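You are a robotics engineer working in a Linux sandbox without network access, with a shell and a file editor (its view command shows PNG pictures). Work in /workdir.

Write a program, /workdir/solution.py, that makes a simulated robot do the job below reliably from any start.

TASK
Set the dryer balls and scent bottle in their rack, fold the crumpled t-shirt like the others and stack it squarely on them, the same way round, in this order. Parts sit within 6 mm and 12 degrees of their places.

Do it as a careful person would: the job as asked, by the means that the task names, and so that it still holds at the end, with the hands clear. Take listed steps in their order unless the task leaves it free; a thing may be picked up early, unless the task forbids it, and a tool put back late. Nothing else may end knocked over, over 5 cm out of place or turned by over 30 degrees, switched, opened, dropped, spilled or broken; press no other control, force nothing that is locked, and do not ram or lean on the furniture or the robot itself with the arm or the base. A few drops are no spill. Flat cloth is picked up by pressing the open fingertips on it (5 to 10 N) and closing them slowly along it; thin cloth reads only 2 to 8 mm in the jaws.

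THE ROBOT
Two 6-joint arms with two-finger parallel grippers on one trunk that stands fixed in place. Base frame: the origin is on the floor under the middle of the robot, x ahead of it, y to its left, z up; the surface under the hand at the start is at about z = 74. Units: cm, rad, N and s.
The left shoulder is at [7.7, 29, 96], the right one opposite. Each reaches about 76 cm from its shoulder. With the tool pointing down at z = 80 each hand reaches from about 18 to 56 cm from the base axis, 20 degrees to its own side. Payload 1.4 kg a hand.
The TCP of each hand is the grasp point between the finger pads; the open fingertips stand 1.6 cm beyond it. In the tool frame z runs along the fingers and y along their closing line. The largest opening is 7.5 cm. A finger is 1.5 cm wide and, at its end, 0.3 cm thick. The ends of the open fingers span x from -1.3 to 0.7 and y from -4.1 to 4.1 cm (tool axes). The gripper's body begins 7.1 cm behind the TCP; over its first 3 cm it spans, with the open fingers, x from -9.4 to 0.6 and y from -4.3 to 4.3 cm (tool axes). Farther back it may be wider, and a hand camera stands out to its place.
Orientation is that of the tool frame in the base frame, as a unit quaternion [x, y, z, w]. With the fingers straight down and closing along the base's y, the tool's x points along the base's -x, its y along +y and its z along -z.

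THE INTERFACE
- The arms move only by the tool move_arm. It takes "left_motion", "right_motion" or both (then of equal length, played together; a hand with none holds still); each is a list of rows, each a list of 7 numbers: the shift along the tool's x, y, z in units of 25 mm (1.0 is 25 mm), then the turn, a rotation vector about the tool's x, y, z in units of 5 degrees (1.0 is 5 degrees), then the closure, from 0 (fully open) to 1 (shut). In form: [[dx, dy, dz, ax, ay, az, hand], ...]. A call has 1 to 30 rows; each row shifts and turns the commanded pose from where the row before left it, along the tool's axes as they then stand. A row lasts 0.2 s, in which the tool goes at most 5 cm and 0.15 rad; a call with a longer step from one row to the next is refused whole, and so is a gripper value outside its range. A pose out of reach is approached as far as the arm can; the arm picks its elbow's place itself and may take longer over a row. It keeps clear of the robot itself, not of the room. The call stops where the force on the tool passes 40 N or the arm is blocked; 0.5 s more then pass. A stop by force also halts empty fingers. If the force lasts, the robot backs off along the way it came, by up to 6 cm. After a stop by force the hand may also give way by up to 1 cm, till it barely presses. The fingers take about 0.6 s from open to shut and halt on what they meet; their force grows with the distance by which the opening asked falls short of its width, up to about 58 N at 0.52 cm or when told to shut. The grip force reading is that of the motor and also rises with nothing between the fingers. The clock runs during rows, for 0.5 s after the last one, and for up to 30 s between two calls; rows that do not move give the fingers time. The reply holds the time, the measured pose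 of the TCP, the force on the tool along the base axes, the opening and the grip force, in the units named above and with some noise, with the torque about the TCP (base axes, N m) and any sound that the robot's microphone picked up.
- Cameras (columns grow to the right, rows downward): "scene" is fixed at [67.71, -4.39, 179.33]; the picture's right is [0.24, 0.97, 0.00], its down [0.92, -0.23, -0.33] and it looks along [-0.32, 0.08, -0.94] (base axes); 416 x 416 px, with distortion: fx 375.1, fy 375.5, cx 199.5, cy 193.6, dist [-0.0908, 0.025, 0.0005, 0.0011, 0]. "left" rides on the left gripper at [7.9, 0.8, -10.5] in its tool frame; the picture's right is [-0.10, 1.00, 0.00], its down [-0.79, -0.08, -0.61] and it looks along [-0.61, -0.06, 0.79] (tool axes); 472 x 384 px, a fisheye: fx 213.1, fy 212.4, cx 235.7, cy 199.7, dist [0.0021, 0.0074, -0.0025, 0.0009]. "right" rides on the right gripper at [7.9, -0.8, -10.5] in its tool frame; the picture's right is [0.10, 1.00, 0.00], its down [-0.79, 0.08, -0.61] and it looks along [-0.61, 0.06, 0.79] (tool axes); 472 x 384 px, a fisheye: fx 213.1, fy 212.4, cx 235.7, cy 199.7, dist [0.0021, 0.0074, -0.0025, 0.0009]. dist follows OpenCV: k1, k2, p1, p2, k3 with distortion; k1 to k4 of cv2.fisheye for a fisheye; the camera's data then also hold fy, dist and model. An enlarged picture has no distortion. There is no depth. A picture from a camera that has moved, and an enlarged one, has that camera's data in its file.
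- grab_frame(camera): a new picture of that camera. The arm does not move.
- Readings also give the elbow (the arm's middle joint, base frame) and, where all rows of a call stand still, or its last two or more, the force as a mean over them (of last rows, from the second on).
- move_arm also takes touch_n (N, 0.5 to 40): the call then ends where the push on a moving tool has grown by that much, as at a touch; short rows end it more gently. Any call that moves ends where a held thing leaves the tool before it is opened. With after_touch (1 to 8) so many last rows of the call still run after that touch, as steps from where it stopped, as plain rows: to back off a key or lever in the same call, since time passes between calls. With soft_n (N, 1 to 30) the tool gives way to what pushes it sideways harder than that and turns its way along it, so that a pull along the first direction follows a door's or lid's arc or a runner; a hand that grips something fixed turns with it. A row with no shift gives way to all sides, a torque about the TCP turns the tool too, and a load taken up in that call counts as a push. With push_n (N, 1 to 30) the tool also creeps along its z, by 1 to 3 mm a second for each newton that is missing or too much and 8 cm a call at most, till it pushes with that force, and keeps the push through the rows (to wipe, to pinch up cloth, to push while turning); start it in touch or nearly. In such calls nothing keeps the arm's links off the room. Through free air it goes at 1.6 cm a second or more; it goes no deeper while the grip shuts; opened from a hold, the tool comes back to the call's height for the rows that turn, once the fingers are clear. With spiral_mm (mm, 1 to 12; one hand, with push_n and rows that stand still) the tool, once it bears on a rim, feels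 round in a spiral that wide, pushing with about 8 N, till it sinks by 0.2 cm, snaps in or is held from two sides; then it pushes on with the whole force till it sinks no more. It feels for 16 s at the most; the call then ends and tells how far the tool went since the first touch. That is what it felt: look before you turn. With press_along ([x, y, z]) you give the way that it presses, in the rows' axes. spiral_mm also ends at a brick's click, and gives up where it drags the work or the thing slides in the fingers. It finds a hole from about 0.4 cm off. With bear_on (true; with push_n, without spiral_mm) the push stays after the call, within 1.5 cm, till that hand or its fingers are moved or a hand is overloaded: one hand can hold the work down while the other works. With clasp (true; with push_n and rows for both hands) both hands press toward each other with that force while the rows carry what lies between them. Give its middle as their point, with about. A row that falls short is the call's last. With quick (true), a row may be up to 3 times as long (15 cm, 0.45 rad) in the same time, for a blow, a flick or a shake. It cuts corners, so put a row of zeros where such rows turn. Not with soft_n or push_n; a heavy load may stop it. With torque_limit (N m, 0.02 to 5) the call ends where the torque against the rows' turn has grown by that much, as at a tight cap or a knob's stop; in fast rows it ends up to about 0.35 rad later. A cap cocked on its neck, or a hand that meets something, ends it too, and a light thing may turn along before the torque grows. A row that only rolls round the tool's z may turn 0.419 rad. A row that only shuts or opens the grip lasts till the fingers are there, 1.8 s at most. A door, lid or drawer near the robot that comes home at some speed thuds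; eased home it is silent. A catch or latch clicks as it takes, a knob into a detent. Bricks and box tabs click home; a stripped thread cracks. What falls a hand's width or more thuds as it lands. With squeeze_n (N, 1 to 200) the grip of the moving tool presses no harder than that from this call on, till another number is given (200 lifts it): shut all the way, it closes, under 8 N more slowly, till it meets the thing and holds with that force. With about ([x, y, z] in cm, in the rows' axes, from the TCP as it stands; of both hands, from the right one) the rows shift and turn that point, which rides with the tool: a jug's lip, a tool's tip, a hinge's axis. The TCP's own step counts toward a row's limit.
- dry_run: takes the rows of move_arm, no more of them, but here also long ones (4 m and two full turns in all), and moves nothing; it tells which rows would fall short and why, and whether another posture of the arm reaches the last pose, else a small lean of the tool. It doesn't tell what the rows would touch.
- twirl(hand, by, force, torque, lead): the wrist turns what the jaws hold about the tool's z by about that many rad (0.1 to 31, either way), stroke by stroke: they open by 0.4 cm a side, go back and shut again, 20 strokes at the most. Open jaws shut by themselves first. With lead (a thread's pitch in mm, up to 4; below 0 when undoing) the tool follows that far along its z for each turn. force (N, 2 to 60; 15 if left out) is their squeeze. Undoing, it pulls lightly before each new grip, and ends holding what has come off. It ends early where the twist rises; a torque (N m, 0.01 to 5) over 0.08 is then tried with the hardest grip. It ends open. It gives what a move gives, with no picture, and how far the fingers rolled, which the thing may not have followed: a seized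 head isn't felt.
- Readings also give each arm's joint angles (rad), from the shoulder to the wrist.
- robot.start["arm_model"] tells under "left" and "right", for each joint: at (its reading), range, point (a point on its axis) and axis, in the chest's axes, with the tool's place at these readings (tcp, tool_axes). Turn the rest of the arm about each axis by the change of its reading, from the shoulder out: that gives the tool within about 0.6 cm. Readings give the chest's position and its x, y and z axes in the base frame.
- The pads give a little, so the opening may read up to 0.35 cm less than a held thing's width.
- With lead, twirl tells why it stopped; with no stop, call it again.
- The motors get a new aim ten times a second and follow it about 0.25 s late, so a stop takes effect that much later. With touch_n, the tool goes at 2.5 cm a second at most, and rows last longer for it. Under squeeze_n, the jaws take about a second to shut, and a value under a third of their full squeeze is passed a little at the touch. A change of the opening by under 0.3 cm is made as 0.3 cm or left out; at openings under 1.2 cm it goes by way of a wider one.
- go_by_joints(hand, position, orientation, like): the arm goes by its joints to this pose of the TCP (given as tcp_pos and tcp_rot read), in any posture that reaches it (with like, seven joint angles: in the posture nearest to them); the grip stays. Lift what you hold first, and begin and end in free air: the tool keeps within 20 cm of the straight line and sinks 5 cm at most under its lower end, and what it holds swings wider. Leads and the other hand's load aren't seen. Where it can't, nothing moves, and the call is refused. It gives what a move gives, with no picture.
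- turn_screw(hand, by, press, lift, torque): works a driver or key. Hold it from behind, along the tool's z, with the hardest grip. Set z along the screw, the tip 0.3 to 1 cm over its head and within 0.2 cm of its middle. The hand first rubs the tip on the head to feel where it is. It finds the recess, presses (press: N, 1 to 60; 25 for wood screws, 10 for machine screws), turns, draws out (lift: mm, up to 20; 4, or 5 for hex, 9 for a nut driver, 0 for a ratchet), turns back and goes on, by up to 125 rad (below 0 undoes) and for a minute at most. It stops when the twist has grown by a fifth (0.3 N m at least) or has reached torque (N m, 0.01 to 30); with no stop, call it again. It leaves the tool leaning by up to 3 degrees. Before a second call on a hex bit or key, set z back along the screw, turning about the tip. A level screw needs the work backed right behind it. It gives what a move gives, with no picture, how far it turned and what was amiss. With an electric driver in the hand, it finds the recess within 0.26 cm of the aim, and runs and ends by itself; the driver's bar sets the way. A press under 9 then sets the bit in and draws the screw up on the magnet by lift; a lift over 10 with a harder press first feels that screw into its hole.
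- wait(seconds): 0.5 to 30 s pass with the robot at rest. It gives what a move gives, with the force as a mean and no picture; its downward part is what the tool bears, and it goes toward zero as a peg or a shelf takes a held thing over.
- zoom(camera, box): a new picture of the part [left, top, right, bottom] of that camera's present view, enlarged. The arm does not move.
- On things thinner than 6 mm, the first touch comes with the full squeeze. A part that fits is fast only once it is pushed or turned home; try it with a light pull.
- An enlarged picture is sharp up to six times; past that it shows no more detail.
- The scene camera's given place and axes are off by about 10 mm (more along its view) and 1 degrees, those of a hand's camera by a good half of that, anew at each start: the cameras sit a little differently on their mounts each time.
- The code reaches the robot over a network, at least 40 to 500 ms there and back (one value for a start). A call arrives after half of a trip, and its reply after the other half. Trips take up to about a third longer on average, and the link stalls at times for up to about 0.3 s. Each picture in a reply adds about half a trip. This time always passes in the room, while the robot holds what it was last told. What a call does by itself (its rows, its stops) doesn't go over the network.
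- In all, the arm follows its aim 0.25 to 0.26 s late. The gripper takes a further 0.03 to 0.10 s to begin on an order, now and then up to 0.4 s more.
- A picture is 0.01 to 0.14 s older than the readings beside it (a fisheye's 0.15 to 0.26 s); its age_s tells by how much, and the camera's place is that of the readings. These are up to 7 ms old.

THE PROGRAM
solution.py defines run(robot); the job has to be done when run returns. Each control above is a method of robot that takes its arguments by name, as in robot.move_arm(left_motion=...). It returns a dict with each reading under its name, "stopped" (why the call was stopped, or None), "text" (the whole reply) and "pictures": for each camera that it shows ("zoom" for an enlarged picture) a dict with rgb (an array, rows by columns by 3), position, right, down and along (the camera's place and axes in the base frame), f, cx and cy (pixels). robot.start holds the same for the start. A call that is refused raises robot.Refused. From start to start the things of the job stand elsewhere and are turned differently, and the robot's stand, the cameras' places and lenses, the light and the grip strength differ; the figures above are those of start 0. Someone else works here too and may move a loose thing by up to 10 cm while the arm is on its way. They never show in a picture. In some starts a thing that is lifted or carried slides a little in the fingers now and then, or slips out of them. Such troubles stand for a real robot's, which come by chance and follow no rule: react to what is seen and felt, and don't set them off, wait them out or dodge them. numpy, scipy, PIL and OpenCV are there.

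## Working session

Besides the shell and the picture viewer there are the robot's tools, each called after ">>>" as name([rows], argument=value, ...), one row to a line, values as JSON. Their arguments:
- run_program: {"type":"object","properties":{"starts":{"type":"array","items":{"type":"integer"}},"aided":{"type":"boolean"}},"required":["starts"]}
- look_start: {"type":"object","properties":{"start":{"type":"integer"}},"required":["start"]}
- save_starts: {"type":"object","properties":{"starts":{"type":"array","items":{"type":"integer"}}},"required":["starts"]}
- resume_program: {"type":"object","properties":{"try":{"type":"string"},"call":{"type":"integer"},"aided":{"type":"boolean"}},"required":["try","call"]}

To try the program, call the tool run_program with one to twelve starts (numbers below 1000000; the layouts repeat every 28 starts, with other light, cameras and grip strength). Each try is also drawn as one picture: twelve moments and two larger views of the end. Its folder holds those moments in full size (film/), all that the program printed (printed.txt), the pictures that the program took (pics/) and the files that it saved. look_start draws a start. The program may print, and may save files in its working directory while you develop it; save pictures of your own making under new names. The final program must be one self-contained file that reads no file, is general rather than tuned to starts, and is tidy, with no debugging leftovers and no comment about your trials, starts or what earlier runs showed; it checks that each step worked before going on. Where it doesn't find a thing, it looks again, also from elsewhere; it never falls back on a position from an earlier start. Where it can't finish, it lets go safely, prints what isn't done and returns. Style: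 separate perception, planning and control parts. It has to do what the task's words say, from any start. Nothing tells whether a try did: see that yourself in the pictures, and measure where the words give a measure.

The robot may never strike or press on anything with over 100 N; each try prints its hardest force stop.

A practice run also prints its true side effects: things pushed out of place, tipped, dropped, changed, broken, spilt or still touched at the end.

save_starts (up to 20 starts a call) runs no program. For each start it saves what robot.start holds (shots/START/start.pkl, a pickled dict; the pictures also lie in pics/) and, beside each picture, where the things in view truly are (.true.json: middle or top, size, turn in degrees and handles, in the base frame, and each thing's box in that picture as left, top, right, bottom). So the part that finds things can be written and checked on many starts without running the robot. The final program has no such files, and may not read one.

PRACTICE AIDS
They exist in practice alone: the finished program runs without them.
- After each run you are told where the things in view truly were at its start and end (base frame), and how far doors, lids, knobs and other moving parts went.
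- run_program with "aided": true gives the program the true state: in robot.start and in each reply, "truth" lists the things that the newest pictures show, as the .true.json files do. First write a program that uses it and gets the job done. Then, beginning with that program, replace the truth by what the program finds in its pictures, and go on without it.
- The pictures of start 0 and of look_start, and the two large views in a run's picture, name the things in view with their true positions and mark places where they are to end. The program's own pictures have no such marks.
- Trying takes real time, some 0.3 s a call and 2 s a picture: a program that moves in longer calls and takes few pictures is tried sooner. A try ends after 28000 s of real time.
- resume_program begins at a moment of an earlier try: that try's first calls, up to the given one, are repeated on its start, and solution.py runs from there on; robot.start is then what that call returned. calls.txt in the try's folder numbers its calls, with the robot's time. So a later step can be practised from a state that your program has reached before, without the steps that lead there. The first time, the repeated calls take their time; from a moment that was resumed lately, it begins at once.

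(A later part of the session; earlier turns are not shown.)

```bash
cd /workdir; cat src/e_plan_cloth.py
```

```text
PINCH_TILTS = (0, 12, -12, 24, -24, 31, -31, 38, -38, 44)
PLANNED_EASINGS = easings(range(-20, 101, 4), (0, 12, 24), (0.0,))
NEEDED_EASINGS = easings(range(-20, 101, 4), (0, 12, 24, 36), (0.0, 1.5, -1.5, 3.0, -3.0, 5.0, -5.0))
DIP = 5.0
HANG_Z = 116.0
HOIST = ((84.0, 0.1, 0.03), (94.0, 0.45, 0.15), (104.0, 0.8, 0.3), (113.0, 1.0, 0.45), (HANG_Z, 1.0, 0.6), (HANG_Z, 1.0, 1.0))
LAY_AWAY = ((-35.0, 110.5, 0), (-20.0, 88.5, 0), (-8.0, 79.7, 0), (0.0, 77.8, 0))
LAY_TOWARD = ((43.5, 112.0, 0), (34.5, 100.0, 0), (24.0, 90.0, 20), (11.5, 80.0, 25), (3.0, 75.5, 25))
NECK_LIFT = [(2.3, 79.0, 0.0), (0.5, 86.0, 0.3), (-0.5, 93.0, 0.3)]
SHAKE_WIDTH, SHOULDER_GRIP, NECK_GRIP = 35.0, 11.5, 7.2
CORNER_GRIP, CORNER_PULL = np.array([-9.2, -7.4]), np.array([-0.6, -0.6])
TRAIL, LAST_LEG = 9.0, 20.0

Pinch = namedtuple("Pinch", "score spot pose yaw tilt")
Waypoint = namedtuple("Waypoint", "point turn lean")


def fingertip(rot):
    """The point between the fingertips (tool axes) that meets the table first."""
    return FINGERTIP - (np.clip(5 * rot[2, 0], -1.0, 1.0), 0.0, 0.0)


def pinch_options(hand, spot, outward, slack, obstacles, dip=DIP):
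    """The ways for a hand to pinch cloth at a spot, closing along the direction outward, give or take slack.

    The outer finger dips, so that it gets under the cloth's edge."""
    out, options = at(unit(bearing(hand, spot)), 0.0), []
    for side, turn, tilt in itertools.product((-90, 90), range(-slack, slack + 1, 10), PINCH_TILTS):
        yaw = outward + side + turn
        rot = attitude(yaw, tilt * unit(yaw) - dip * unit(outward + turn))
        pose = Pose(spot - rot @ fingertip(rot), rot)
        if all(reachable(hand, shifted(pose, shift)) for shift in (0.7 * out - 2 * UP, 4 * UP - out, 4 * UP)):
            room = min(clearance(pose, 4.0, obstacles), 1.0)
            ease = 0.00035 * tilt ** 2 + 0.06 * max(0, tilt - 38) + 0.0006 * turn ** 2 + 0.001 * abs(wrap(yaw - bearing(hand, spot)))
            options += [Pinch(room - ease, spot, pose, yaw, tilt)] * int(room > -1.0)
    return options


def follow(hand, pinch, waypoints, obstacles, ways=PLANNED_EASINGS):
    """The poses that lead the pinched cloth through the waypoints, or None, and the mean strain of their easing.

    A waypoint without a lean keeps the tilt of the pinch; a lean that cannot be had is lessened."""
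    found = []
    for point, turn, lean in waypoints:
        yaw = pinch.yaw + turn
        lean = pinch.tilt * unit(yaw) if lean is None else lean
        leans = [lean] + [0.5 * lean, 0.0 * lean] * bool(lean.any())
        poses = ((strain + 15.0 * k, pose) for k, lean in enumerate(leans)
                 for strain, pose in eased(hand, point, yaw, lean, fingertip(pinch.pose.rot), ways))
        found.append(next(((strain, pose) for strain, pose in poses
                           if reachable(hand, pose, 0.05) and clearance(pose, 0.0, obstacles) > 0.5), None))
        if found[-1] is None:
            return None, math.inf
    return list(map(last, found)), np.mean(list(map(first, found)))


def carries(hand, options, waypoints, obstacles):
    """Scores, pinches and paths for the best of a hand's pinches with which it can follow its waypoints."""
    found = []
    for pinch in sorted(options, key=first, reverse=True)[:70]:
        poses, strain = follow(hand, pinch, waypoints, obstacles - (0.0, 0.0, 0.0, 1.0))
        if poses:
            found.append((pinch.score - 0.01 * strain, pinch, [pinch.pose] + poses))
    return found


def with_hops(hand, path):
    """A path that begins with each hand rising in its turn, as one does to pinch anew."""
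    return [raised(path[0], 5.0 * (hand == rising)) for rising in SIDE] + path


def plan_carries(options, waypoints, obstacles, count=6):
    """The best choices of a pinch for each hand, as scores, pinches and paths. Two arms had better keep apart."""
    hands = list(options)
    found = [carries(hand, options[hand], waypoints[hand], obstacles) for hand in hands] if all(options.values()) else [[]]
    if not all(found):
        return []
    scores = sum(np.ix_(*(list(map(first, choices)) for choices in found)))
    if len(hands) == 2:
        a, b = (np.array([[np.column_stack(arm_balls(hand, pose)) for pose in with_hops(hand, path)] for _, _, path in choices])
                for hand, choices in zip(hands, found))
        gaps = np.array([(length(one[:, :, None, :3] - b[:, :, None, :, :3]) - one[:, :, None, 3] - b[:, :, None, :, 3])
                         .min(axis=(1, 2, 3)) for one in a])
        scores = scores + 0.3 * np.minimum(gaps, 5.0) + 0.05 * np.minimum(gaps, 8.0)
    best = zip(*np.unravel_index(np.argsort(-scores, axis=None)[:3 * count:3], scores.shape))
    return [(scores[index], *({hand: choices[k][part] for hand, choices, k in zip(hands, found, index)} for part in (1, 2)))
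            for index in best]


def bar_frame(spots):
    """The frame between two pinched spots, with the left hand's on its left, and their distance."""
    way = (spots["left"] - spots["right"])[:2]
    return Frame((spots["left"] + spots["right"]) / 2, angle_of(way) - 90), length(way)


def bar_waypoints(stations, width, heading):
    """Both hands' waypoints for stations of frame, height and lean, from pinches made with the bar at this heading."""
    return {hand: [Waypoint(at(frame.world((0.0, side * width / 2)), z), wrap(frame.heading - heading), lean * unit(frame.heading))
                   for frame, z, lean in stations] for hand, side in SIDE.items()}


def hoist_stations(start, goal, lay):
    """Stations that lift the bar from its start to where a lay into the goal frame begins."""
    way, turn = goal.world((lay[0][0], 0.0)) - start.origin, wrap(goal.heading - start.heading)
    return [(Frame(start.origin + moved * way, start.heading + turned * turn), z, 0) for z, turned, moved in HOIST]


def lay_stations(goal, lay):
    return [(Frame(goal.world((ahead, 0.0)), goal.heading), z, lean) for ahead, z, lean in lay]


def corner_pairs(shirt, body, chance):
    """Pairs of corners for the left and the right hand to shake the shirt out by, the most promising first.

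    A shirt whose body is known is best taken by the hem, so that it comes to lie face down, or else by one side."""
    pairs = []
    if body:
        face = -1.0 if shirt.face_up else 1.0
        sides = [[shirt.nearest(body.world((ahead, side * across))) for ahead, across in ((45.0, 18.0), (14.0, 26.0))]
                 for side in (face, -face)]
        pairs = [(sides[0][0], sides[1][0])] + [side[::order] for side in sides for order in (1, -1)]
    corners = sorted(shirt.corners(), key=lambda corner: angle_of(corner - shirt.centre))
    others = [(skip + chance.uniform(0.0, 1.2) + 0.02 * (corner + corners[k - skip])[0], corner, corners[k - skip])
              for skip in (1, 2) for k, corner in enumerate(corners) if skip < len(corners)]
    pairs += [sorted(pair, key=last, reverse=True) for _, *pair in sorted(others, key=first)]
    return [pair for pair in pairs if 10.0 < length(pair[0] - pair[1]) < 42.0]


def flap_waypoints(start, end, lift, drop):
    """An arc that turns a flap over and ends by drop above the cloth."""
    lift = min(lift, 0.42 * length(end - start))
    return [Waypoint(at(start + (end - start) * (1 - math.cos(math.pi * share)) / 2,
                        TABLE_Z + 0.6 + lift * math.sin(math.pi * share) + drop * share), 0.0, None)
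            for share in (0.2, 0.4, 0.6, 0.8, 1.0)]


def crease_pull(points, held, crease):
    """How to move the held edge of a flap so that its crease, now through the points, comes to lie at this distance from the axis."""
    middle = points.mean(axis=0)
    ahead, across = (points - middle).T
    slope = ahead @ across / (ahead @ ahead + 40.0)
    now = middle[1] + slope * (held[0] - middle[0])
    return np.clip(1.7 * np.array([slope * (held[1] - now), crease - now]), (-2.5, -3.5), (2.5, 3.5))


def neck_waypoints(frame, stations):
    """Both hands' waypoints at the neck, for stations of distance along the shirt, height and share of the wrist's turn."""
    return {hand: [Waypoint(at(frame.world((ahead, side * (NECK_GRIP - 0.2))), z), 10.0 * side * share, None)
                   for ahead, z, share in stations] for hand, side in SIDE.items()}


def half_fold_stations(end):
    """The arc that carries the raised neck over the fold, down to so far along the shirt."""
    arc = [(end - 20.5 + 20.0 * math.sin(angle), 75.5 + 18.0 * math.cos(angle), 0.3 + 0.55 * math.sin(angle))
           for angle in np.radians([10, 30, 55, 75])]
    return arc + [(end, 76.0, 1.0)]


def drag_waypoints(package, grip, pile, direction):
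    """A way that draws a folded shirt by a grip at its corner onto the pile. Its last leg comes from this direction of the pile's frame.

    The hand turns as the shirt trails behind it."""
    goal = grip + CORNER_PULL
    x, y = goal + LAST_LEG * unit(direction)
    points = [at(package.world(grip), TABLE_Z + 2.0)]
    x0, y0 = pile.local(points[0])
    way = [(np.interp(across, (y + 4.0, max(y0, 30.0)), (x + 1.0, x0)), across, z)
           for across, z in ((24.0, 77.5), (16.0, 83.0), (y + 4.0, 86.5)) if across < y0 - 3.0]
    way += [(x, y, 87.0), (*(goal + 0.45 * LAST_LEG * unit(direction)), 84.0), (*goal, 80.0)]
    points += [at(pile.world(point[:2]), point[2]) for point in way]
    start = trail = package.heading + angle_of(grip)
    waypoints = [Waypoint(points[0], 0.0, np.zeros(2))]
        count = int(length(b - a) / 9.0) + 1
        for share in np.arange(1, count + 1) / count:
            for _ in range(10):
                trail += math.degrees(math.sin(math.radians(angle_of(b - a) - trail)) * length((b - a)[:2]) / (10 * count * TRAIL))
            waypoints.append(Waypoint(a + share * (b - a), trail - start, np.zeros(2)))
    return waypoints


def square_drag(package, grip, pile):
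    """The way onto the pile at whose end the shirt lies square with it."""
    ways = [drag_waypoints(package, grip, pile, direction) for direction in range(15, 56)]
    log('   direction', 15 + np.argmin([abs(wrap(package.heading + way[-1].turn - pile.heading)) for way in ways]))  #D
    return min(ways, key=lambda way: abs(wrap(package.heading + way[-1].turn - pile.heading)))


class Site:
    """Chooses where on the table the shirt is laid: clear of the rack and the pile, in reach and in view."""

    def __init__(self, table, rack, pile, camera):
        self.table, self.rack, self.pile, self.camera = table, rack, pile, camera
        self.for_shaking, self.for_folding = self._best((46, 75), self._shaking_margins), self._best((20, 42), self._folding_margins)
        self.middle = self.for_shaking[0].world((-14.0, 0.0))

    def suits(self, frame):
        """Whether a flat shirt can be folded where it lies."""
        grid = [(*f.origin, f.heading) for f in (frame, self.for_folding[0])]
        here, best = self._scores(np.array(grid), self._folding_margins)
        log('   suits %.1f %.1f' % (here, best))  #D
        return here > min(best, 0.0) - 3.5

    @staticmethod
    def _scores(grid, margins):
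        """The softened least margin of each frame in a grid of x, y and heading."""
        c, s = (wave(np.radians(grid[:, 2:])) for wave in (np.cos, np.sin))

        def world(points):
            x, y = np.reshape(points, (-1, 2)).T
            return grid[:, None, :2] + np.stack([c * x - s * y, s * x + c * y], axis=-1)

        terms = np.array([term.min(axis=1) for term in margins(world)])
        return -1.5 * np.log(np.exp(-np.maximum(terms, -40) / 1.5).sum(axis=0)) - 0.015 * np.abs(grid[:, 2] - 5)

    def _best(self, x_range, margins):
        grid = np.moveaxis(np.mgrid[x_range[0]:x_range[1]:1.5, -48:20:1.5, -30:61:5], 0, -1).reshape(-1, 3)
        frames = []
        for index in np.argsort(-self._scores(grid, margins))[:600]:
            if len(frames) < 5 and all(length((grid[index] - (*f.origin, f.heading)) * (1, 1, 0.3)) > 3.0 for f in frames):
                if not frames: log('   site', grid[index], self._scores(grid[index:index + 1], margins))  #D
                frames.append(Frame(grid[index, :2], grid[index, 2]))
        return frames

    def _room(self, points):
        return np.minimum(self.rack.distance(points, RACK_SIZE), self.pile.distance(points, PILE_SIZE)) - 1.0

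    def _in_view(self, points):
        pixels = self.camera.pixels(at(points, TABLE_Z))
        return 0.3 * np.minimum(pixels, self.camera.lit.shape[::-1] - pixels).min(axis=-1) + 3.0

    def _shaking_margins(self, world):
        """For the frame in which a lay away from the robot ends."""
        cover = np.array([(x, y) for x in (-28, -19, -10, 0) for y in (-1, -0.5, 0, 0.5, 1)]) * (1, 21)
        cover[:5, 1] *= 0.55
        yield self._room(world(cover))
        yield self._in_view(world(cover))
        yield world([(-29, -8), (-29, 8)])[..., 0] - max(self.table.near + 1.0, 24.0)
        yield self.table.far - world(cover[-5:])[..., 0]
        for hand, side in SIDE.items():
            yield 67.5 - stretch(hand, world((0.0, side * SHAKE_WIDTH / 2)))
            yield world((LAY_AWAY[0][0], side * SHAKE_WIDTH / 2))[..., 0] - 25.0

    def _folding_margins(self, world):
        """For the frame of the flat shirt."""
        cover = np.vstack([spaced(SHIRT_OUTLINE, 4.0)[0], list(itertools.product((12, 22, 32), (-8, 0, 8)))])
        yield self._room(world(cover))
        yield self._in_view(world(cover[::2]))
        yield world([(2.0, -NECK_GRIP), (2.0, NECK_GRIP)])[..., 0] - max(self.table.near + 1.5, 26.0)
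        yield self.table.far - world(cover[::2])[..., 0]
        for side in (1, -1):
            flap = world([(38.0, 15.0 * side), (38.0, 0.0)])
            yield np.max([((65.5, 69.5) - stretch(hand, flap)).min(axis=1, keepdims=True) for hand in SIDE], axis=0)
        for hand, side in SIDE.items():
            yield 73.0 - stretch(hand, world((LAY_TOWARD[0][0], side * SHOULDER_GRIP)))
            yield 66.0 - stretch(hand, world([(31.0, side * NECK_GRIP), (2.0, side * NECK_GRIP)]))
```

```bash
cd /workdir; cat src/h_fold.py src/z_run.py
```

```text
CLOTH_FORCE, CLOTH_THICKNESS = 40.0, 0.1
HEM_WIDTH, SHOULDER_WIDTH, FOLDED_LENGTH = 16.8, 17.6, 22.3
HEAP_AREA, HEAP_DIRECTIONS = 450.0, (125.0, 192.0)


class ClothHands:
    """Pinches cloth that the scene camera has shown, carries it and lets it go."""

    def __init__(self, place):
        self.place, self.arms, self.eyes = place, place.arms, place.eyes
        self.offsets, self.held, self.caution = {hand: [] for hand in SIDE}, {}, 1.0

    def offset(self, hand, point):
        """By how much the arm's readings differ from the scene camera's view near a point, as learned at the pinches."""
        known = self.offsets[hand] + [(point + (60.0, 0.0, 0.0), np.zeros(3))]
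        weights = [0.7 ** (len(known) - k) / (length((point - spot)[:2]) + 2.0) ** 3 for k, (spot, _) in enumerate(known)]
        return np.average([offset for _, offset in known], axis=0, weights=weights)

    def plan(self, options, waypoints):
        """The score, the pinches and the paths of the best carry that the robot allows."""
        plans = plan_carries(options, waypoints, self.place.obstacles())
        for margin, (score, pinches, paths) in itertools.product((self.caution + 1.0, self.caution), plans):
            read = {hand: [shifted(pose, self.offset(hand, pose.pos)) for pose in with_hops(hand, path)] for hand, path in paths.items()}
            if len(pinches) == 1 or self.arms.keep_apart(read, margin):
                if len(pinches) == 2: log('   gap %.1f margin %.1f' % (min(map(arm_gap, *read.values())), margin))  #D
                return score, pinches, paths
        return -math.inf, None, None

    def plan_alone(self, options, waypoints):
        """The pinch of the hand that follows the waypoints better."""
        return max((self.plan({hand: options[hand]}, {hand: waypoints}) for hand in options), key=first)[1]

    def sight(self, hand, shirt, spot):
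        """Where a spot of the shirt lies in the arm's readings, told by the shirt's rim in the picture from above."""
        view, guess = self.eyes.hand(hand), self.offset(hand, spot) * (1, 1, 0)
        rim = shirt.rim[length(shirt.rim - spot[:2]) < 18.0]
        seen, turn, match = register(view, at(rim, CLOTH_Z) + guess, shirt.outward(rim), spot + guess,
                                     np.array([1.3, 1.3, 0.8, 0.06, 0.06, 0.05]), 0.5)
        tip = view.tool.pos + view.tool.rot @ FINGERTIP
        log('   sight', hand, spot[:2], 'guess', guess, 'offset', tip + (seen - tip) @ turn - spot, '%.2f' % match)  #D
        if match < 0.55:
            raise Trouble("the shirt does not lie where it did")
        return tip + (seen - tip) @ turn

    def rehearse(self, shirt, paths, spots):
        """Takes the empty hands to where a carry will end, to learn how their readings differ there, and back."""
        above = {hand: raised(path[0], SAFE_Z - path[0].pos[2]) for hand, path in paths.items()}
        self.arms.travel(above)
        self.arms.move({hand: [raised(path[-1], 3.0)] for hand, path in paths.items()})
        for hand, spot in spots.items():
            with contextlib.suppress(Trouble):
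                self.offsets[hand].append((spot, self.sight(hand, shirt, spot) - spot))
        self.arms.move({hand: [pose] for hand, pose in above.items()})

    def miss(self, hand, shirt, pinch):
        """The way along the table from the fingertips, which bear on it, to the spot that they are to pinch."""
        view = self.eyes.hand(hand)
        tip = view.tool.pos + view.tool.rot @ fingertip(pinch.pose.rot)
        distances = length(shirt.rim - pinch.spot[:2])
        rim = shirt.rim[distances < distances.min() + 5.0]
        seen, _, match = register(view, tip + at(rim - pinch.spot[:2], 0.3), shirt.outward(rim), tip,
                                  np.array([0.9, 0.9, 0.15, 0.04, 0.04, 0.05]), 1.0)
        log('   miss', hand, seen - tip, '%.2f' % match, 'z %.1f' % tip[2])  #D
        return (seen - tip) * (1, 1, 0) * (match > 0.5)

    def tip(self, hand, pinch):
        pose = self.arms.pose(hand)
        return pose.pos + pose.rot @ fingertip(pinch.pose.rot)

    def touch(self, shirt, pinches, aims):
        """Brings the fingertips down on their spots. Mends the aims, which are in the arms' readings, where they miss."""
        arms, hands = self.arms, list(aims)
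        for last_try in (False, False, True):
            above = {hand: arms.pose(hand).pos - self.tip(hand, pinches[hand]) + aims[hand] + 2.0 * UP for hand in hands}
            arms.shift({hand: above[hand] - arms.pose(hand).pos for hand in hands})
            arms.settle(above, 0.35, 2, (1, 1, 0))
            arms.press(hands, 2.0)
            for hand in hands[:]:
                miss, tip, spot = self.miss(hand, shirt, pinches[hand]), self.tip(hand, pinches[hand]), pinches[hand].spot
                self.offsets[hand].append((spot, tip + miss - 0.4 * UP - spot))
                aims[hand] = at(aims[hand] + miss, min(tip[2], aims[hand][2] + 0.5))
                if length(miss) < 0.8 or last_try:
                    hands.remove(hand)
            if not hands:
                return
            self.hover(hands)

    def hover(self, hands):
        self.arms.shift({hand: (4.3 + self.arms.lag(hand)) * UP for hand in hands})

    def pinch(self, shirt, pinches, opening=3.5):
        arms = self.arms
        if not pinches:
            raise Trouble("the hands cannot reach the shirt")
        arms.park([hand for hand in SIDE if hand not in pinches])
        arms.plan_opening(pinches, opening)
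        log('  pinch', {h: (p.spot[:2], int(p.yaw), p.tilt, round(float(p.score), 1)) for h, p in pinches.items()})  #D
        arms.travel({hand: shifted(pinch.pose, self.offset(hand, pinch.spot) + 4.0 * UP) for hand, pinch in pinches.items()})
        aims = {hand: self.sight(hand, shirt, pinch.spot) for hand, pinch in pinches.items()}
        self.held = dict(pinches)
        for wider in (0.5, 1.2, None):
            self.touch(shirt, pinches, aims)
            arms.shut(aims, CLOTH_FORCE)
            log('   shut', [arms.opening(h) for h in aims])  #D
            aims = {hand: aim for hand, aim in aims.items() if arms.opening(hand) < CLOTH_THICKNESS}
            if not aims or not wider:
                break
            self.hover(aims)
            arms.set_opening(aims, opening + wider)
        self.check()

    def check(self):
        for hand in self.held:
            if self.arms.opening(hand) < CLOTH_THICKNESS:
                raise Trouble(f"the {hand} hand holds no cloth")

    def carry(self, waypoints, step=3.0, settle=False):
        paths = {}
        for hand, pinch in self.held.items():
            ahead = [Waypoint(point + self.offset(hand, point), turn, lean) for point, turn, lean in waypoints[hand]]
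            paths[hand] = follow(hand, pinch, ahead, np.zeros((0, 4)), NEEDED_EASINGS)[0]
            if paths[hand] is None:
                raise Trouble(f"the {hand} arm cannot carry the shirt there")
        self.arms.move(paths, step)
        if settle:
            self.arms.settle({hand: path[-1].pos for hand, path in paths.items()}, 0.45, 1, (1, 1, 0))
        log('   carried', {h: (self.arms.pose(h).pos - p[-1].pos, self.arms.opening(h)) for h, p in paths.items()})  #D
        self.check()

    def release(self, onward=(0.0, 0.0), opening=2.7):
        """Lets go and rises; moving onward meanwhile lays the pinched edge down."""
        hands, self.held = list(self.held), {}
        if hands:
            self.arms.set_opening(hands, opening)
            self.arms.shift({hand: at(onward, 5.0) for hand in hands})

    def put_down(self, spot):
        """Ends a carry that went wrong: brings the cloth down near a free spot if it hangs high, and lets go."""
        if self.arms.unsure == set(SIDE):
            self.caution = min(self.caution + 1.0, 3.2)
        middle = np.mean([self.arms.aim[hand].pos for hand in self.held] or [np.zeros(3)], axis=0)
        try:
            if middle[2] > 90.0:
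                self.arms.shift({hand: at(spot, 85.0) - middle for hand in self.held})
        except Trouble as trouble:
            print(f"Putting the shirt down: {trouble}.")
        try:
            self.release()
        except Trouble as trouble:
            print(f"Letting the shirt go: {trouble}.")


class Folding:
    """Spreads the shirt, folds it and stacks it on the pile."""

    def __init__(self, place):
        self.place, self.arms, self.eyes, self.hands = place, place.arms, place.eyes, ClothHands(place)
        self.site = self.frame = None
        self.chance = np.random.default_rng(0)

    def run(self):
        place = self.place
        place.cloth = np.zeros((0, 2))
        place.find_pile()
        self.site = Site(place.table, place.rack, place.pile, self.eyes.scene())
        self.spread(True)
        self.fold_sides()
        self.attempt("Folding the shirt in half", self.fold_in_half)
        self.attempt("Stacking the shirt", self.stack)
        return []

    def recover(self, name, trouble):
        print(f"{name}: {trouble}.")
        self.hands.put_down(self.site.middle)

    def attempt(self, name, step, *arguments):
        for _ in range(3):
            try:
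                return step(*arguments)
            except Trouble as trouble:
                self.recover(name, trouble)
        raise Trouble(name.lower() + " did not work")

    def edge_options(self, hand, shirt, near, inside, slack=20):
        """The pinches that take the shirt's rim near a place, so far inside it."""
        rim = shirt.nearest(near)
        outward = shirt.outward(rim)
        return pinch_options(hand, at(rim - inside * outward, TABLE_Z), angle_of(outward), slack, self.place.obstacles())

    # Spreading

    def spread(self, heaped):
        """Lays the shirt out flat and face down, with the collar toward the robot."""
        doubt = 0.0
        for count in range(20):
            mark('spread', self)  #D
            try:
                shirt = self.place.look_at_shirt()
                collar, body, misfit = find_neck(shirt)
                if collar and not shirt.face_up:
                    self.frame = body_frame(shirt, collar)
                    if self.site.suits(self.frame) and lies_flat(shirt, self.frame, 0.9 + 0.06 * count):
                        return
                known = collar if collar and misfit + doubt < 0.36 else body if doubt < 0.2 else None
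                doubt += 0.07
                if known and self.lay_by_shoulders(shirt, known):
                    continue
                doubt = 0.0
                if heaped and count < 3 and shirt.area < HEAP_AREA:
                    self.open_heap(shirt)
                elif not any(self.shake_out(shirt, pair) for pair in corner_pairs(shirt, body, self.chance)):
                    self.fetch(shirt)
            except Trouble as trouble:
                self.recover("Spreading the shirt", trouble)
        raise Trouble("the shirt could not be spread out")

    def open_heap(self, shirt):
        """Shakes a heap out by its corners on the near side. If the hands cannot take both, draws the left one out first."""
        corners = shirt.corners()
        pair = corners[[(corners @ unit(direction)).argmax() for direction in HEAP_DIRECTIONS]]
        if not self.shake_out(shirt, pair) and not any(self.tug(shirt, pair[0], 8.0 * unit(way)) for way in (100, 130, 70)):
            raise Trouble("the hands cannot reach the heap")

    def fetch(self, shirt):
        """Drags a shirt that two hands cannot take toward the middle of the free table."""
        way = self.site.middle - shirt.centre + self.chance.normal(0.0, 3.0, 2)
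        corners = sorted(shirt.corners(), key=lambda corner: -corner @ way)
        if not any(self.tug(shirt, corner, way * (1.0 + 6.0 / length(way))) for corner in corners):
            raise Trouble("the hands cannot reach the shirt")

    def tug(self, shirt, corner, way):
        """Draws a corner along the table with either hand. Gives whether the arms can do so."""
        waypoints = [Waypoint(at(corner + share * way, TABLE_Z + 2.0), 0.0, None) for share in (0.1, 0.5, 1.0)]
        pinches = self.hands.plan_alone({hand: self.edge_options(hand, shirt, corner, 0.9, 50) for hand in SIDE}, waypoints)
        if pinches:
            log('  tug', way)  #D
            self.hands.pinch(shirt, pinches, 3.0)
            self.hands.carry({hand: waypoints for hand in pinches})
            self.hands.release(way / length(way), 3.0)
        return bool(pinches)

    def plan_lay(self, options, goals, lay, width=None):
        """The pinches and the goal of the first lay that the arms can make."""
        if all(options.values()):
            start, apart = bar_frame({hand: options[hand][0].spot for hand in SIDE})
            for goal in goals * int(abs(wrap(start.heading)) < 115):
                stations = hoist_stations(start, goal, lay) + lay_stations(goal, lay)
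                widths = [apart] * len(HOIST) + [max(apart, width or apart)] * len(lay)
                waypoints = {hand: [bar_waypoints([station], wide, start.heading)[hand][0] for station, wide in zip(stations, widths)]
                             for hand in SIDE}
                pinches = self.hands.plan(options, waypoints)[1]
                if pinches:
                    return pinches, goal
        return None, None

    def shake_out(self, shirt, pair):
        """Lifts the shirt by two corners, draws them apart and lays it down away from the robot. Gives whether the arms can do so."""
        hands = self.hands
        options = {hand: self.edge_options(hand, shirt, corner, 0.9, 50) for hand, corner in zip(SIDE, pair)}
        pinches, goal = self.plan_lay(options, self.site.for_shaking[:2], LAY_AWAY, SHAKE_WIDTH)
        if pinches is None:
            return False
        hands.pinch(shirt, pinches, 3.0)
        start, width = bar_frame({hand: pinch.spot for hand, pinch in pinches.items()})
        hoist = hoist_stations(start, goal, LAY_AWAY)
        hands.carry(bar_waypoints(hoist, width, start.heading), 4.0)
        while width < SHAKE_WIDTH:
            before, step = self.span(), min(7.0, SHAKE_WIDTH - width)
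            hands.carry(bar_waypoints(hoist[-1:], width + step, start.heading))
            if self.span() - before < step - 2.2:
                width = self.span() - 1.0
                log('   taut at', width)  #D
                break
            width += step
        hands.carry(bar_waypoints(lay_stations(goal, LAY_AWAY), width, start.heading), 4.0)
        hands.release(opening=3.0)
        return True

    def span(self):
        return length(self.arms.pose("left").pos - self.arms.pose("right").pos)

    def lay_by_shoulders(self, shirt, collar):
        """Lifts the shirt by its shoulders and lays it down toward the robot, which leaves it face down.

        Gives whether the arms can do so."""
        hands, face = self.hands, -1.0 if shirt.face_up else 1.0
        options = {hand: self.edge_options(hand, shirt, collar.world((3.4, face * side * SHOULDER_GRIP)), 0.5, 30)
                   for hand, side in SIDE.items()}
        pinches, goal = self.plan_lay(options, self.site.for_folding, LAY_TOWARD)
        if pinches is None:
            return False
        hands.pinch(shirt, pinches)
        start, width = bar_frame({hand: pinch.spot for hand, pinch in pinches.items()})
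        hands.carry(bar_waypoints(hoist_stations(start, goal, LAY_TOWARD), width + 0.3, start.heading), 4.0)
        hands.carry(bar_waypoints(lay_stations(goal, LAY_TOWARD), width + 0.3, start.heading))
        hands.release(-3.0 * unit(goal.heading), 3.0)
        return True

    # Folding

    def look(self):
        shirt = self.place.look_at_shirt()
        self.frame = follow_neck(shirt, self.frame)
        log('strip', self.frame.origin, *np.array([shirt.sides(self.frame, a) for a in (5, 11, 17, 23, 29, 35, 41)]).T, ts())  #D
        return shirt

    def fold_flap(self, shirt, grip, side, width, stations, lift, drop):
        """Turns the cloth at a place over, so that the shirt gets this width at the stations along its axis.

        The hand stops short, and goes on by what the scene camera shows of the crease. Gives whether a hand can do so."""
        frame, hands = self.frame, self.hands
        other = np.mean([abs(shirt.sides(frame, ahead)[int(side < 0)]) for ahead in stations])
        crease = side * (width / 2 + np.clip(width / 2 - other, -0.7, 0.7) * (other < width / 2 + 2.5))
        held = np.array([grip[0], 2 * crease - grip[1] + 1.5 * side])
        waypoints = flap_waypoints(frame.world(grip), frame.world(held), lift, drop)
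        height = waypoints[-1].point[2]
        options = {hand: pinch_options(hand, at(frame.world(grip), TABLE_Z), frame.heading + 90 * side, 30, self.place.obstacles())
                   for hand in SIDE}
        pinches = hands.plan_alone(options, waypoints + [Waypoint(at(frame.world(held - (0.0, 3.0 * side)), height), 0.0, None)])
        if pinches is None:
            return False
        hands.pinch(shirt, pinches)
        for _ in range(4):
            hands.carry({hand: waypoints for hand in pinches}, 2.0, settle=True)
            view = self.eyes.zoom(frame.world((np.mean(stations), crease)), 16.0)
            points = find_crease(view, frame, stations, side)
            log('   crease %.1f' % crease, 'held', held, points[:, 0].astype(int), points[:, 1])  #D
            pull = crease_pull(points, held, crease) if len(points) else np.array([0.0, 2 * crease - grip[1] - held[1]])
            if abs(pull[0]) < 1.2 and pull[1] * side > -0.6:
                break
            held = np.clip(held + pull, (grip[0] - 5.0, -9.0), (grip[0] + 3.0, 9.0))
            waypoints = [Waypoint(at(frame.world(held), height), 0.0, None)]
        hands.release(-1.0 * side * frame.axes[1])
        return True

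    def fold_hem_corner(self, side):
        shirt = self.look()
        for ahead in shirt.end(self.frame, side * 12.0) - np.array([5.0 + 2.0 * (side < 0), 7.5, 9.5]):
            grip = (ahead, shirt.sides(self.frame, ahead)[int(side > 0)] - side)
            if self.fold_flap(shirt, grip, side, HEM_WIDTH, ahead + np.arange(-3.0, 3.1, 1.5), 4.5, 1.2):
                return
        raise Trouble("the hands cannot reach the hem")

    def fold_sleeve(self, side):
        shirt = self.look()
        rim = self.frame.local(shirt.rim)
        outermost = rim[side * rim[:, 1] > (side * rim[:, 1]).max() - 1.0].mean(axis=0)
        if not self.fold_flap(shirt, outermost - (0.0, 0.6 * side), side, SHOULDER_WIDTH, np.arange(6.0, 21.0, 2.0), 7.0, 1.5):
            raise Trouble("the hands cannot reach the sleeve")

    def fold_sides(self):
        mark('sides', self)  #D
        for step, side in itertools.product((self.fold_hem_corner, self.fold_sleeve), (1, -1)):
            self.attempt("Folding a side in", step, side)

    def fold_in_half(self):
        """Lifts the neck, which draws the hem nearer, and lays it just beyond the hem."""
        mark('half', self)  #D
        hands, shirt = self.hands, self.look()
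        frame = body_frame(shirt, self.frame)
        strip = np.mean([shirt.end(frame, across) for across in (-6.0, 0.0, 6.0)])
        backward = Frame(frame.origin, frame.heading + 180)
        spots = {hand: at(frame.world((0.5 - shirt.end(backward, -side * NECK_GRIP), side * NECK_GRIP)), TABLE_Z)
                 for hand, side in SIDE.items()}
        options = {hand: pinch_options(hand, spots[hand], backward.heading - 10 * side, 20, self.place.obstacles())
                   for hand, side in SIDE.items()}
        waypoints = neck_waypoints(frame, NECK_LIFT + half_fold_stations(strip - 12.0))
        _, pinches, paths = hands.plan(options, waypoints)
        log('   half', frame.origin, '%.1f strip %.1f' % (frame.heading, strip), spots)  #D
        if pinches:
            hands.rehearse(shirt, paths, {hand: at(waypoints[hand][-1].point, TABLE_Z) for hand in SIDE})
        hands.pinch(shirt, pinches)
        hands.carry(neck_waypoints(frame, NECK_LIFT))
        middle = frame.world((22.0, 0.0))
        lying = find_shirt(self.eyes.zoom(middle, 24.0), middle, 26.0, self.place.pile)
        if lying is None:
            raise Trouble("the hem is not seen")
        hem = np.mean([lying.end(frame, across) for across in (-6.0, 0.0, 6.0)])
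        aside = np.mean([lying.sides(frame, hem - back) for back in (3.0, 5.0, 7.0)])
        log('   hem %.1f aside %.1f' % (hem, aside), ts())  #D
        frame = Frame(frame.world((0.0, np.clip(aside, -2.0, 2.0))), frame.heading)
        beyond = np.clip(2 * FOLDED_LENGTH - strip - 3.0, 0.0, 2.5)
        hands.carry(neck_waypoints(frame, half_fold_stations(hem + beyond)), settle=True)
        hands.release(2.0 * unit(frame.heading), 2.3)
        self.frame = Frame(frame.world((hem - 9.0, 0.0)), frame.heading)

    # Stacking

    def stack(self):
        mark('stack', self)  #D
        place, hands = self.place, self.hands
        place.look_at_pile(14.0)
        shirt = place.look_at_shirt()
        package, size = find_package(shirt, self.frame.heading)
        rim = package.local(shirt.rim)
        grip = rim[(rim @ (1.0, 1.0)).argmin()] + (1.5, 1.5)
        log('package', package.origin, '%.1f' % package.heading, 'size', size, 'fill %.2f' % (shirt.area / size.prod()), 'grip', grip, ts())  #D
        waypoints = {"right": square_drag(package, grip, place.pile)}
        options = pinch_options("right", at(package.world(grip), TABLE_Z), package.heading + angle_of(grip), 10, place.obstacles())
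        self.eyes.zoom(place.pile.origin, 19.0)  #D
        hands.pinch(shirt, hands.plan({"right": options}, waypoints)[1], 4.5)
        hands.offsets["right"].append((at(place.pile.origin, TABLE_Z), np.zeros(3)))
        hands.carry(waypoints, settle=True)
        self.arms.shift({"right": -1.0 * UP})
        self.eyes.zoom(place.pile.origin, 19.0); log('held', te())  #D
        hands.release(opening=3.7)
        mark('stacked', self)  #D
        self.arms.travel({"right": lookout("right", at(place.pile.origin, PILE_Z), 20.0)})
        self.eyes.hand("right")
        self.arms.park()
        self.eyes.zoom(place.pile.origin, 19.0); log('end', te())  #D


def run(robot):
    robot = spy(robot)  #D
    place = Workplace(robot)
    place.find_table_and_rack()
    undone = Racking(place).run()
    try:
        undone += Folding(place).run()
    except Trouble as trouble:
        undone.append(str(trouble))
    print("Not done: " + "; ".join(undone) if undone else "Done.")
```

```bash
cd /workdir; cat src/f_control.py src/d_plan.py src/c_eyes.py
```

```text
# ----------------------------------------------------------------------------------------------
# Control
# ----------------------------------------------------------------------------------------------

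FULL_OPENING = 7.5


class Arms:
    """Moves the hands. The rows of move_arm are relative, so it keeps track of the commanded poses."""

    def __init__(self, robot):
        self.robot, self.reading = robot, robot.start
        self.aim = {hand: self.pose(hand) for hand in SIDE}
        self.closure = {hand: 0.0 for hand in SIDE}
        self.unsure = set(SIDE)

    def pose(self, hand):
        return Pose(np.array(self.reading[hand + "_tcp_pos"]), Rotation.from_quat(self.reading[hand + "_tcp_rot"]).as_matrix())

    def opening(self, hand):
        return self.reading[hand + "_opening"]

    def load(self, hand):
        """The upward push on the hand, in N."""
        return self.reading[hand + "_ft_force"][2]

    def lag(self, hand):
        """How far the hand stays above its commanded height."""
        return self.pose(hand).pos[2] - self.aim[hand].pos[2]

    def _motions(self, rows):
        return {hand + "_motion": [[*map(float, row), self.closure[hand]] for row in rows[hand]] for hand in rows}

    def keep_apart(self, paths, margin):
        """Whether the robot lets the two hands follow these paths together, even if each strays by margin toward the other."""
        routes = [route(hand, self.aim[hand], paths[hand][0]) + paths[hand][1:] for hand in SIDE]
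        tracks = zip(*(drawn_together(left, right, margin) for left, right in zip(*routes)))
        rows = {hand: rows_between([self.aim[hand], *track]) for hand, track in zip(SIDE, tracks)}
        reply = self.robot.dry_run(**self._motions(rows))
        if "other arm" in reply["text"]: log('   dry', '%.1f' % min(map(arm_gap, *routes)), reply["text"][:100])  #D
        return "other arm" not in reply["text"]

    def _send(self, rows, **options):
        self.reading = self.robot.move_arm(**self._motions(rows), **options)
        if self.reading["stopped"]:
            log('   !! STOP', self.reading["stopped"], {h: self.pose(h).pos for h in rows})  #D
            self.aim.update({hand: self.pose(hand) for hand in rows})
            self.unsure.update(rows)

    def _short_row(self):
        """The number of the row that fell short of its pose in the last call, or None."""
        notes = [value for name, value in self.reading.items() if "out of reach" in name]
        if notes: log('   !! SHORT', {k: v for k, v in self.reading.items() if "out of reach" in k}, {h: self.pose(h).pos for h in SIDE})  #D
        return min((int(number) for note in notes for number in re.findall(r"\d+", note)[:1]), default=None)

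    def move(self, paths, step=4.5):
        """Leads the hands along their paths, in step with each other. A stiff joint may block an arm; it then starts anew."""
        tracks, hitches = weave(self.aim, paths, step), 0
        while min(map(len, tracks.values())) > 1:
            parts = {hand: track[:31] for hand, track in tracks.items()}
            self._send({hand: rows_between(part) for hand, part in parts.items()})
            stop = self.reading["stopped"]
            if stop and ("blocked" not in stop or hitches == 2):
                raise Trouble("the arm was " + stop.split(";")[0])
            if stop:
                if all(length(self.aim[hand].pos - paths[hand][-1].pos) < 1.5 for hand in paths):
                    return
                row, hitches = int(re.findall(r"\d+", stop)[0]), hitches + 1
                tracks = weave(self.aim, {hand: track[row:] for hand, track in tracks.items()}, step)
                continue
            short = self._short_row()
            self.aim.update({hand: part[min(short or 30, len(part) - 1)] for hand, part in parts.items()})
            if short:
                self.unsure.update(parts)
                raise Trouble("the arm fell short of a pose")
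            tracks = {hand: track[30:] for hand, track in tracks.items()}

    def shift(self, shifts, step=3.0):
        self.move({hand: [shifted(self.aim[hand], shift)] for hand, shift in shifts.items()}, step)

    def travel(self, goals, height=SAFE_Z):
        self.move({hand: route(hand, self.aim[hand], goal, height) for hand, goal in goals.items()})

    def settle(self, places, tolerance=0.3, tries=3, axes=(1, 1, 1)):
        """Moves the command on till the soft arms have truly brought their TCPs to the places."""
        for _ in range(tries):
            errors = {hand: (place - self.pose(hand).pos) * axes for hand, place in places.items()}
            errors = {hand: error for hand, error in errors.items() if length(error) > tolerance}
            if errors:
                self.shift({hand: error * min(1.0, 4.0 / length(error)) for hand, error in errors.items()})

    def press(self, hands, height):
        """Lowers the hands, which have just come down to about this height over the table, till they bear on it.

        A far arm is softer, so it takes longer steps, and its hand would slide outward."""
        stretches = {hand: stretch(hand, self.aim[hand].pos) for hand in hands}
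        inward = {hand: np.interp(far, (45.0, 66.0), (0.0, -0.8)) * unit(bearing(hand, self.aim[hand].pos))
                  for hand, far in stretches.items()}
        self.shift({hand: at(shift, -height - 0.3) for hand, shift in inward.items()}, 0.6)
        steps = {hand: np.interp(far, (40.0, 54.0), (0.7, 1.1)) for hand, far in stretches.items()}
        for n in range(5):
            before = {hand: self.pose(hand).pos[2] for hand in steps}
            self.shift({hand: -step * UP for hand, step in steps.items()}, 1.2)
            steps = {hand: step for hand, step in steps.items()
                     if before[hand] - self.pose(hand).pos[2] > 0.4 * step or self.lag(hand) < 1.4 * step}
            if not steps:
                break
        log('   press', n, {h: 'lag %.1f F %.0f' % (self.lag(h), self.load(h)) for h in hands})  #D

    def plan_opening(self, hands, opening):
        """Has the fingers go to this opening with the next move."""
        self.closure.update({hand: round(1 - opening / FULL_OPENING, 3) for hand in hands})

    def set_opening(self, hands, opening, **options):
        self.plan_opening(hands, opening)
        self._send({hand: np.zeros((1, 6)) for hand in hands}, **options)

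    def shut(self, hands, force):
        self.set_opening(hands, 0.0, squeeze_n=force)

    def park(self, hands=tuple(SIDE)):
        """Takes the hands out of the way and out of the scene camera's view: together, or else one after the other."""
        for group in (hands, *([hand] for hand in hands)):
            away = {hand: park_pose(hand) for hand in group if length(self.aim[hand].pos - park_pose(hand).pos) > 0.5}
            try:
                if away:
                    self.travel(away)
            except Trouble as trouble:
                print(f"Clearing the table: {trouble}.")
        for hand in self.unsure & set(hands):
            pose = park_pose(hand)
            self.reading = self.robot.go_by_joints(hand=hand, position=pose.pos.tolist(),
                                                   orientation=Rotation.from_matrix(pose.rot).as_quat().tolist(),
                                                   like=list(self.reading[hand + "_joint angles"]))
            self.aim[hand] = pose
            self.unsure.discard(hand)


# ----------------------------------------------------------------------------------------------
# Planning
# ----------------------------------------------------------------------------------------------

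SAFE_Z = 87.5
EXTRA_LEANS = sorted(range(-56, 104, 2), key=abs)
MOST_TILT = 50
TILTS = sorted(range(-40, MOST_TILT, 4), key=abs)
BALL_HOLD = np.array([-0.3, 0.0, 0.3])
BOTTLE_HOLD, BOTTLE_WAIST, BOTTLE_SLANTS = np.array([-0.3, 0.0, 0.0]), 4.0, (14, 8)
FINGER_POINTS = np.array([(-1.1, 1.4), (0.5, 1.4), (0.4, -0.5), (-2.6, -0.5), (0.4, -2.5), (-2.0, -2.5), (-4.5, -2.5),
                          (0.4, -5.0), (-3.2, -5.0), (-7.0, -5.0)])

Grip = namedtuple("Grip", "score pose tilt")


def shifted(pose, shift):
    return Pose(pose.pos + shift, pose.rot)


def raised(pose, height):
    return shifted(pose, (0.0, 0.0, height))


def solve(hand, point, hold, margin=0.06):
    """The pose that brings the tool's point hold to a place, with as little lean as the arm needs, or None."""
    heading = bearing(hand, point)
    for extra in EXTRA_LEANS:
        rot = attitude(heading, extra * unit(heading))
        pose = Pose(point - rot @ hold, rot)
        if reachable(hand, pose, margin):
            return pose
    return None


def easings(leans, turns, dodges):
    """Ways to make a pose easier, the mildest first: strain, more lean outward, less roll, and a step ahead."""
    return sorted((abs(lean) + 1.5 * turn + 12.0 * abs(dodge), lean, turn, dodge)
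                  for lean, turn, dodge in itertools.product(leans, turns, dodges))


def eased(hand, point, yaw, lean, hold, ways):
    """The strains and the poses that bring the tool's point hold to a place, eased in these ways."""
    heading = bearing(hand, point)
    out, rolled = unit(heading), math.copysign(1.0, wrap(yaw - heading))
    for strain, extra, turn, dodge in ways:
        rot = attitude(yaw - rolled * turn, lean + extra * out)
        yield strain, Pose(point + (dodge, 0.0, 0.0) - rot @ hold, rot)


FINE_EASINGS = easings(EXTRA_LEANS, range(0, 25, 3), (0.0, 1.0, 2.5, 4.5))


def blend(hand, start, end, shares, polar=False, margin=0.03):
    """Poses between two poses, turning the way that the wrist can; with polar, on an arc round the arm's axis."""
    (yaw, lean), (end_yaw, end_lean) = yaw_and_lean(start.rot), yaw_and_lean(end.rot)
    heading, end_heading = bearing(hand, start.pos), bearing(hand, end.pos)
    turn = wrap(end_heading - heading) + wrap(end_yaw - end_heading) - wrap(yaw - heading)
    poses = []
    for share in shares:
        point = start.pos + share * (end.pos - start.pos)
        if polar:
            out = (1 - share) * stretch(hand, start.pos) + share * stretch(hand, end.pos)
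            point[:2] = arm_base(hand) + out * unit(heading + share * wrap(end_heading - heading))
        ways = eased(hand, point, yaw + share * turn, lean + share * (end_lean - lean), np.zeros(3), FINE_EASINGS)
        poses.append(next((pose for _, pose in ways if reachable(hand, pose, margin)), None))
        if poses[-1] is None:
            raise Trouble(f"the {hand} arm cannot reach {np.round(point)}")
    return poses


def rows_between(poses):
    """The shifts and turns of move_arm that lead through the poses."""
    return np.array([np.append((b.pos - a.pos) @ a.rot / 2.5, Rotation.from_matrix(a.rot.T @ b.rot).as_rotvec(degrees=True) / 5)
                     for a, b in zip(poses, poses[1:])])


def weave(starts, paths, step, margin=0.03):
    """For each hand its pose at every row; the hands pass the poses of their paths together."""
    tracks = {hand: [starts[hand]] for hand in paths}
    for ends in zip(*paths.values()):
        count = 1
        while True:
            shares = np.arange(1, count + 1) / count
            legs = {hand: blend(hand, tracks[hand][-1], end, shares, margin=margin) for hand, end in zip(paths, ends)}
            rows = np.vstack([rows_between(tracks[hand][-1:] + leg) for hand, leg in legs.items()])
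            excess = max(length(rows[:, :3]).max() * 2.5 / step, length(rows[:, 3:]).max() * 5 / 8.2)
            if excess <= 1:
                break
            count = max(count + 1, int(count * min(excess, 2.0 if count > 1 else 60.0)))
            if count > 90 and margin > -0.02:
                return weave(starts, paths, step, margin - 0.03)
            if count > 90:
                raise Trouble("no smooth way for the arm")
        for hand, leg in legs.items():
            tracks[hand] += leg
    return tracks


def route(hand, start, end, height=SAFE_Z):
    """A path that rises clear of the things on the table, swings round the arm's axis and comes down."""
    above_start, above_end = (raised(pose, max(0.0, height - pose.pos[2])) for pose in (start, end))
    return [above_start] + blend(hand, above_start, above_end, (0.25, 0.5, 0.75, 1.0), polar=True) + [end]


def park_pose(hand):
    return Pose(np.array([20.0, 57.0 * SIDE[hand], 96.0]), attitude(60.0 * SIDE[hand]))


def lookout(hand, point, distance=15.0):
    """A pose from which the hand's camera has a free view round a point."""
    for extra in range(0, 30, 3):
        pose = solve(hand, np.array(point), (3.0, 0.0, distance + extra), 0.1)
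        if pose is not None and pose.pos[2] > SAFE_Z - 1:
            return pose
    out = unit(bearing(hand, point))
    return Pose(at(arm_base(hand) + 50 * out, 98.0), attitude(bearing(hand, point), 36 * out))


def posts(places, top, radius):
    """Upright obstacles with round tops, as rows of x, y, the height of the top's centre and the radius."""
    places = np.reshape(places, (-1, 2))
    return np.column_stack([places, np.full(len(places), top - radius), np.full(len(places), radius)])


def clearance(pose, opening, obstacles):
    """The least gap between the hand and the obstacles or, but for the fingers, the table."""
    fingers = np.vstack([np.insert(FINGER_POINTS, 1, side * (opening / 2 + 0.25), axis=1) for side in (-1, 1)])
    body, body_radii = (values[1:] for values in hand_balls(pose))
    points = np.vstack([pose.pos + fingers @ pose.rot.T, body])
    radii = np.append(np.full(len(fingers), 0.3), body_radii + 0.5)
    gaps = np.hypot(length(points[:, None, :2] - obstacles[:, :2]), np.maximum(points[:, 2:] - obstacles[:, 2], 0))
    return min((gaps - radii[:, None] - obstacles[:, 3]).min(initial=9.0), (body[:, 2] - body_radii).min() - TABLE_Z)


def grip_poses(hand, point, hold, yaws, tilts, rise=7.0):
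    """For each yaw, the pose with the first of these tilts about the closing line that the arm reaches with ease."""
    out = at(unit(bearing(hand, point)), 0.0)
    for yaw in yaws:
        for tilt in tilts:
            rot = attitude(yaw, tilt * unit(yaw))
            pose = Pose(point - rot @ hold, rot)
            if all(reachable(hand, shifted(pose, s)) for s in (out - (0, 0, 1), -out, (0, 0, rise))):
                yield pose, yaw, tilt
                break


def best_grip(hand, point, hold, opening, obstacles, tilts=TILTS, failed=()):
    """The grip at a point that keeps best clear of the obstacles and of failed poses, with little tilt and roll, or None."""
    heading, grips = bearing(hand, point), []
    for pose, yaw, tilt in grip_poses(hand, point, hold, heading + np.arange(-100, 101, 10), tilts):
        alike = sum(length(pose.pos - other.pos) < 3.0 and np.trace(pose.rot.T @ other.rot) > 2.7 for other in failed)
        ease = -0.02 * abs(tilt) - 0.003 * abs(yaw - heading) - 0.6 * alike - 0.2 * max(0.0, 4.5 - body_gap(pose))
        grips.append(Grip(min(clearance(pose, opening, obstacles), 1.6) + ease, pose, tilt))
    return max(grips, key=first, default=None)


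def bottle_grips(hand, source, target, obstacles, failed, slants=(0,)):
    """The score and the grips that take the upright bottle from one foot point to another, or None.

    It arrives with one of the slants, rather the first, and the wrist should be able to set it upright there."""
    pairs = []
    for tilt in TILTS:
        take = best_grip(hand, source + BOTTLE_WAIST * UP, BOTTLE_HOLD, 6.0, obstacles, [tilt], failed)
        for slant in slants * bool(take):
            put = tilt + slant <= MOST_TILT and best_grip(hand, target + BOTTLE_WAIST * UP, BOTTLE_HOLD, 4.0, obstacles, [tilt + slant], failed)
            if put:
                yaw = yaw_and_lean(put.pose.rot)[0]
                stiff = sum(not reachable(hand, Pose(put.pose.pos - UP, attitude(yaw, (tilt + more) * unit(yaw))), 0.03)
                            for more in range(0, slant, 4))
                pairs.append((min(take.score, put.score + 0.02 * slant) - 0.5 * stiff - 0.08 * (slants[0] - slant), take, put))
    return max(pairs, key=first, default=None)


def relay_spots(table, obstacles):
    """Free places on the table that both hands reach, the best first."""
    spots = np.moveaxis(np.mgrid[max(table.near + 7, 30):56:2, -20:21:2], 0, -1).reshape(-1, 2)
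    room = (length(spots[:, None] - obstacles[:, :2]) - obstacles[:, 3]).min(axis=1)
    cost = np.maximum(np.maximum(stretch("left", spots), stretch("right", spots)), 44) - 4 * np.minimum(room, 8)
    return spots[np.argsort(cost)][:40]


class Eyes:
    """Takes the pictures and corrects them for the cameras' errors."""

    def __init__(self, robot, arms):
        self.robot, self.arms = robot, arms
        self.offset = np.zeros(3)
        self.scene_camera = View(robot.start["pictures"]["scene"])
        self.wood = {name: wood_tone(View(robot.start["pictures"][name])) for name in ("scene", *SIDE)}
        self.mount_errors = {hand: [mount_error(View(robot.start["pictures"][hand]), arms.pose(hand))] for hand in SIDE}

    def _arm_screens(self, hands):
        return [ball for hand in hands for ball in zip(*arm_balls(hand, self.arms.pose(hand)))]

    def _scene_view(self, picture):
        view = View(picture, self.wood["scene"])
        view.position += self.offset
        view.screens = self._arm_screens(SIDE)
        keep(view, self.wood['scene'])  #D
        return view

    def scene(self):
        return self._scene_view(self.robot.grab_frame(camera="scene")["pictures"]["scene"])

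    def zoom(self, centre, half):
        """The scene camera's enlarged view of a round patch of the table."""
        rim = at(np.array([unit(a) for a in range(0, 360, 30)]) * half + centre[:2], TABLE_Z + 2) - self.offset
        pixels, most = self.scene_camera.pixels(rim), min(self.scene_camera.lit.shape) - 1
        side = int(min(np.ptp(pixels, axis=0).max(), most))
        left, top = np.clip((pixels.min(axis=0) + pixels.max(axis=0) - side) / 2, 0, most - side).astype(int).tolist()
        return self._scene_view(self.robot.zoom(camera="scene", box=[left, top, left + side, top + side])["pictures"]["zoom"])

    def hand(self, hand):
        time.sleep(PICTURE_LAG)
        view = View(self.robot.grab_frame(camera=hand)["pictures"][hand], self.wood[hand])
        tool, opening = self.arms.pose(hand), self.arms.opening(hand)
        if opening > 7.4 and len(self.mount_errors[hand]) < 5:
            self.mount_errors[hand].append(mount_error(view, tool))
        view.position += tool.rot @ np.median(self.mount_errors[hand], axis=0)
        view.tool, view.opening, view.screens = tool, opening, self._arm_screens([OTHER[hand]])
        keep(view, self.wood[hand])  #D
        return view
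```

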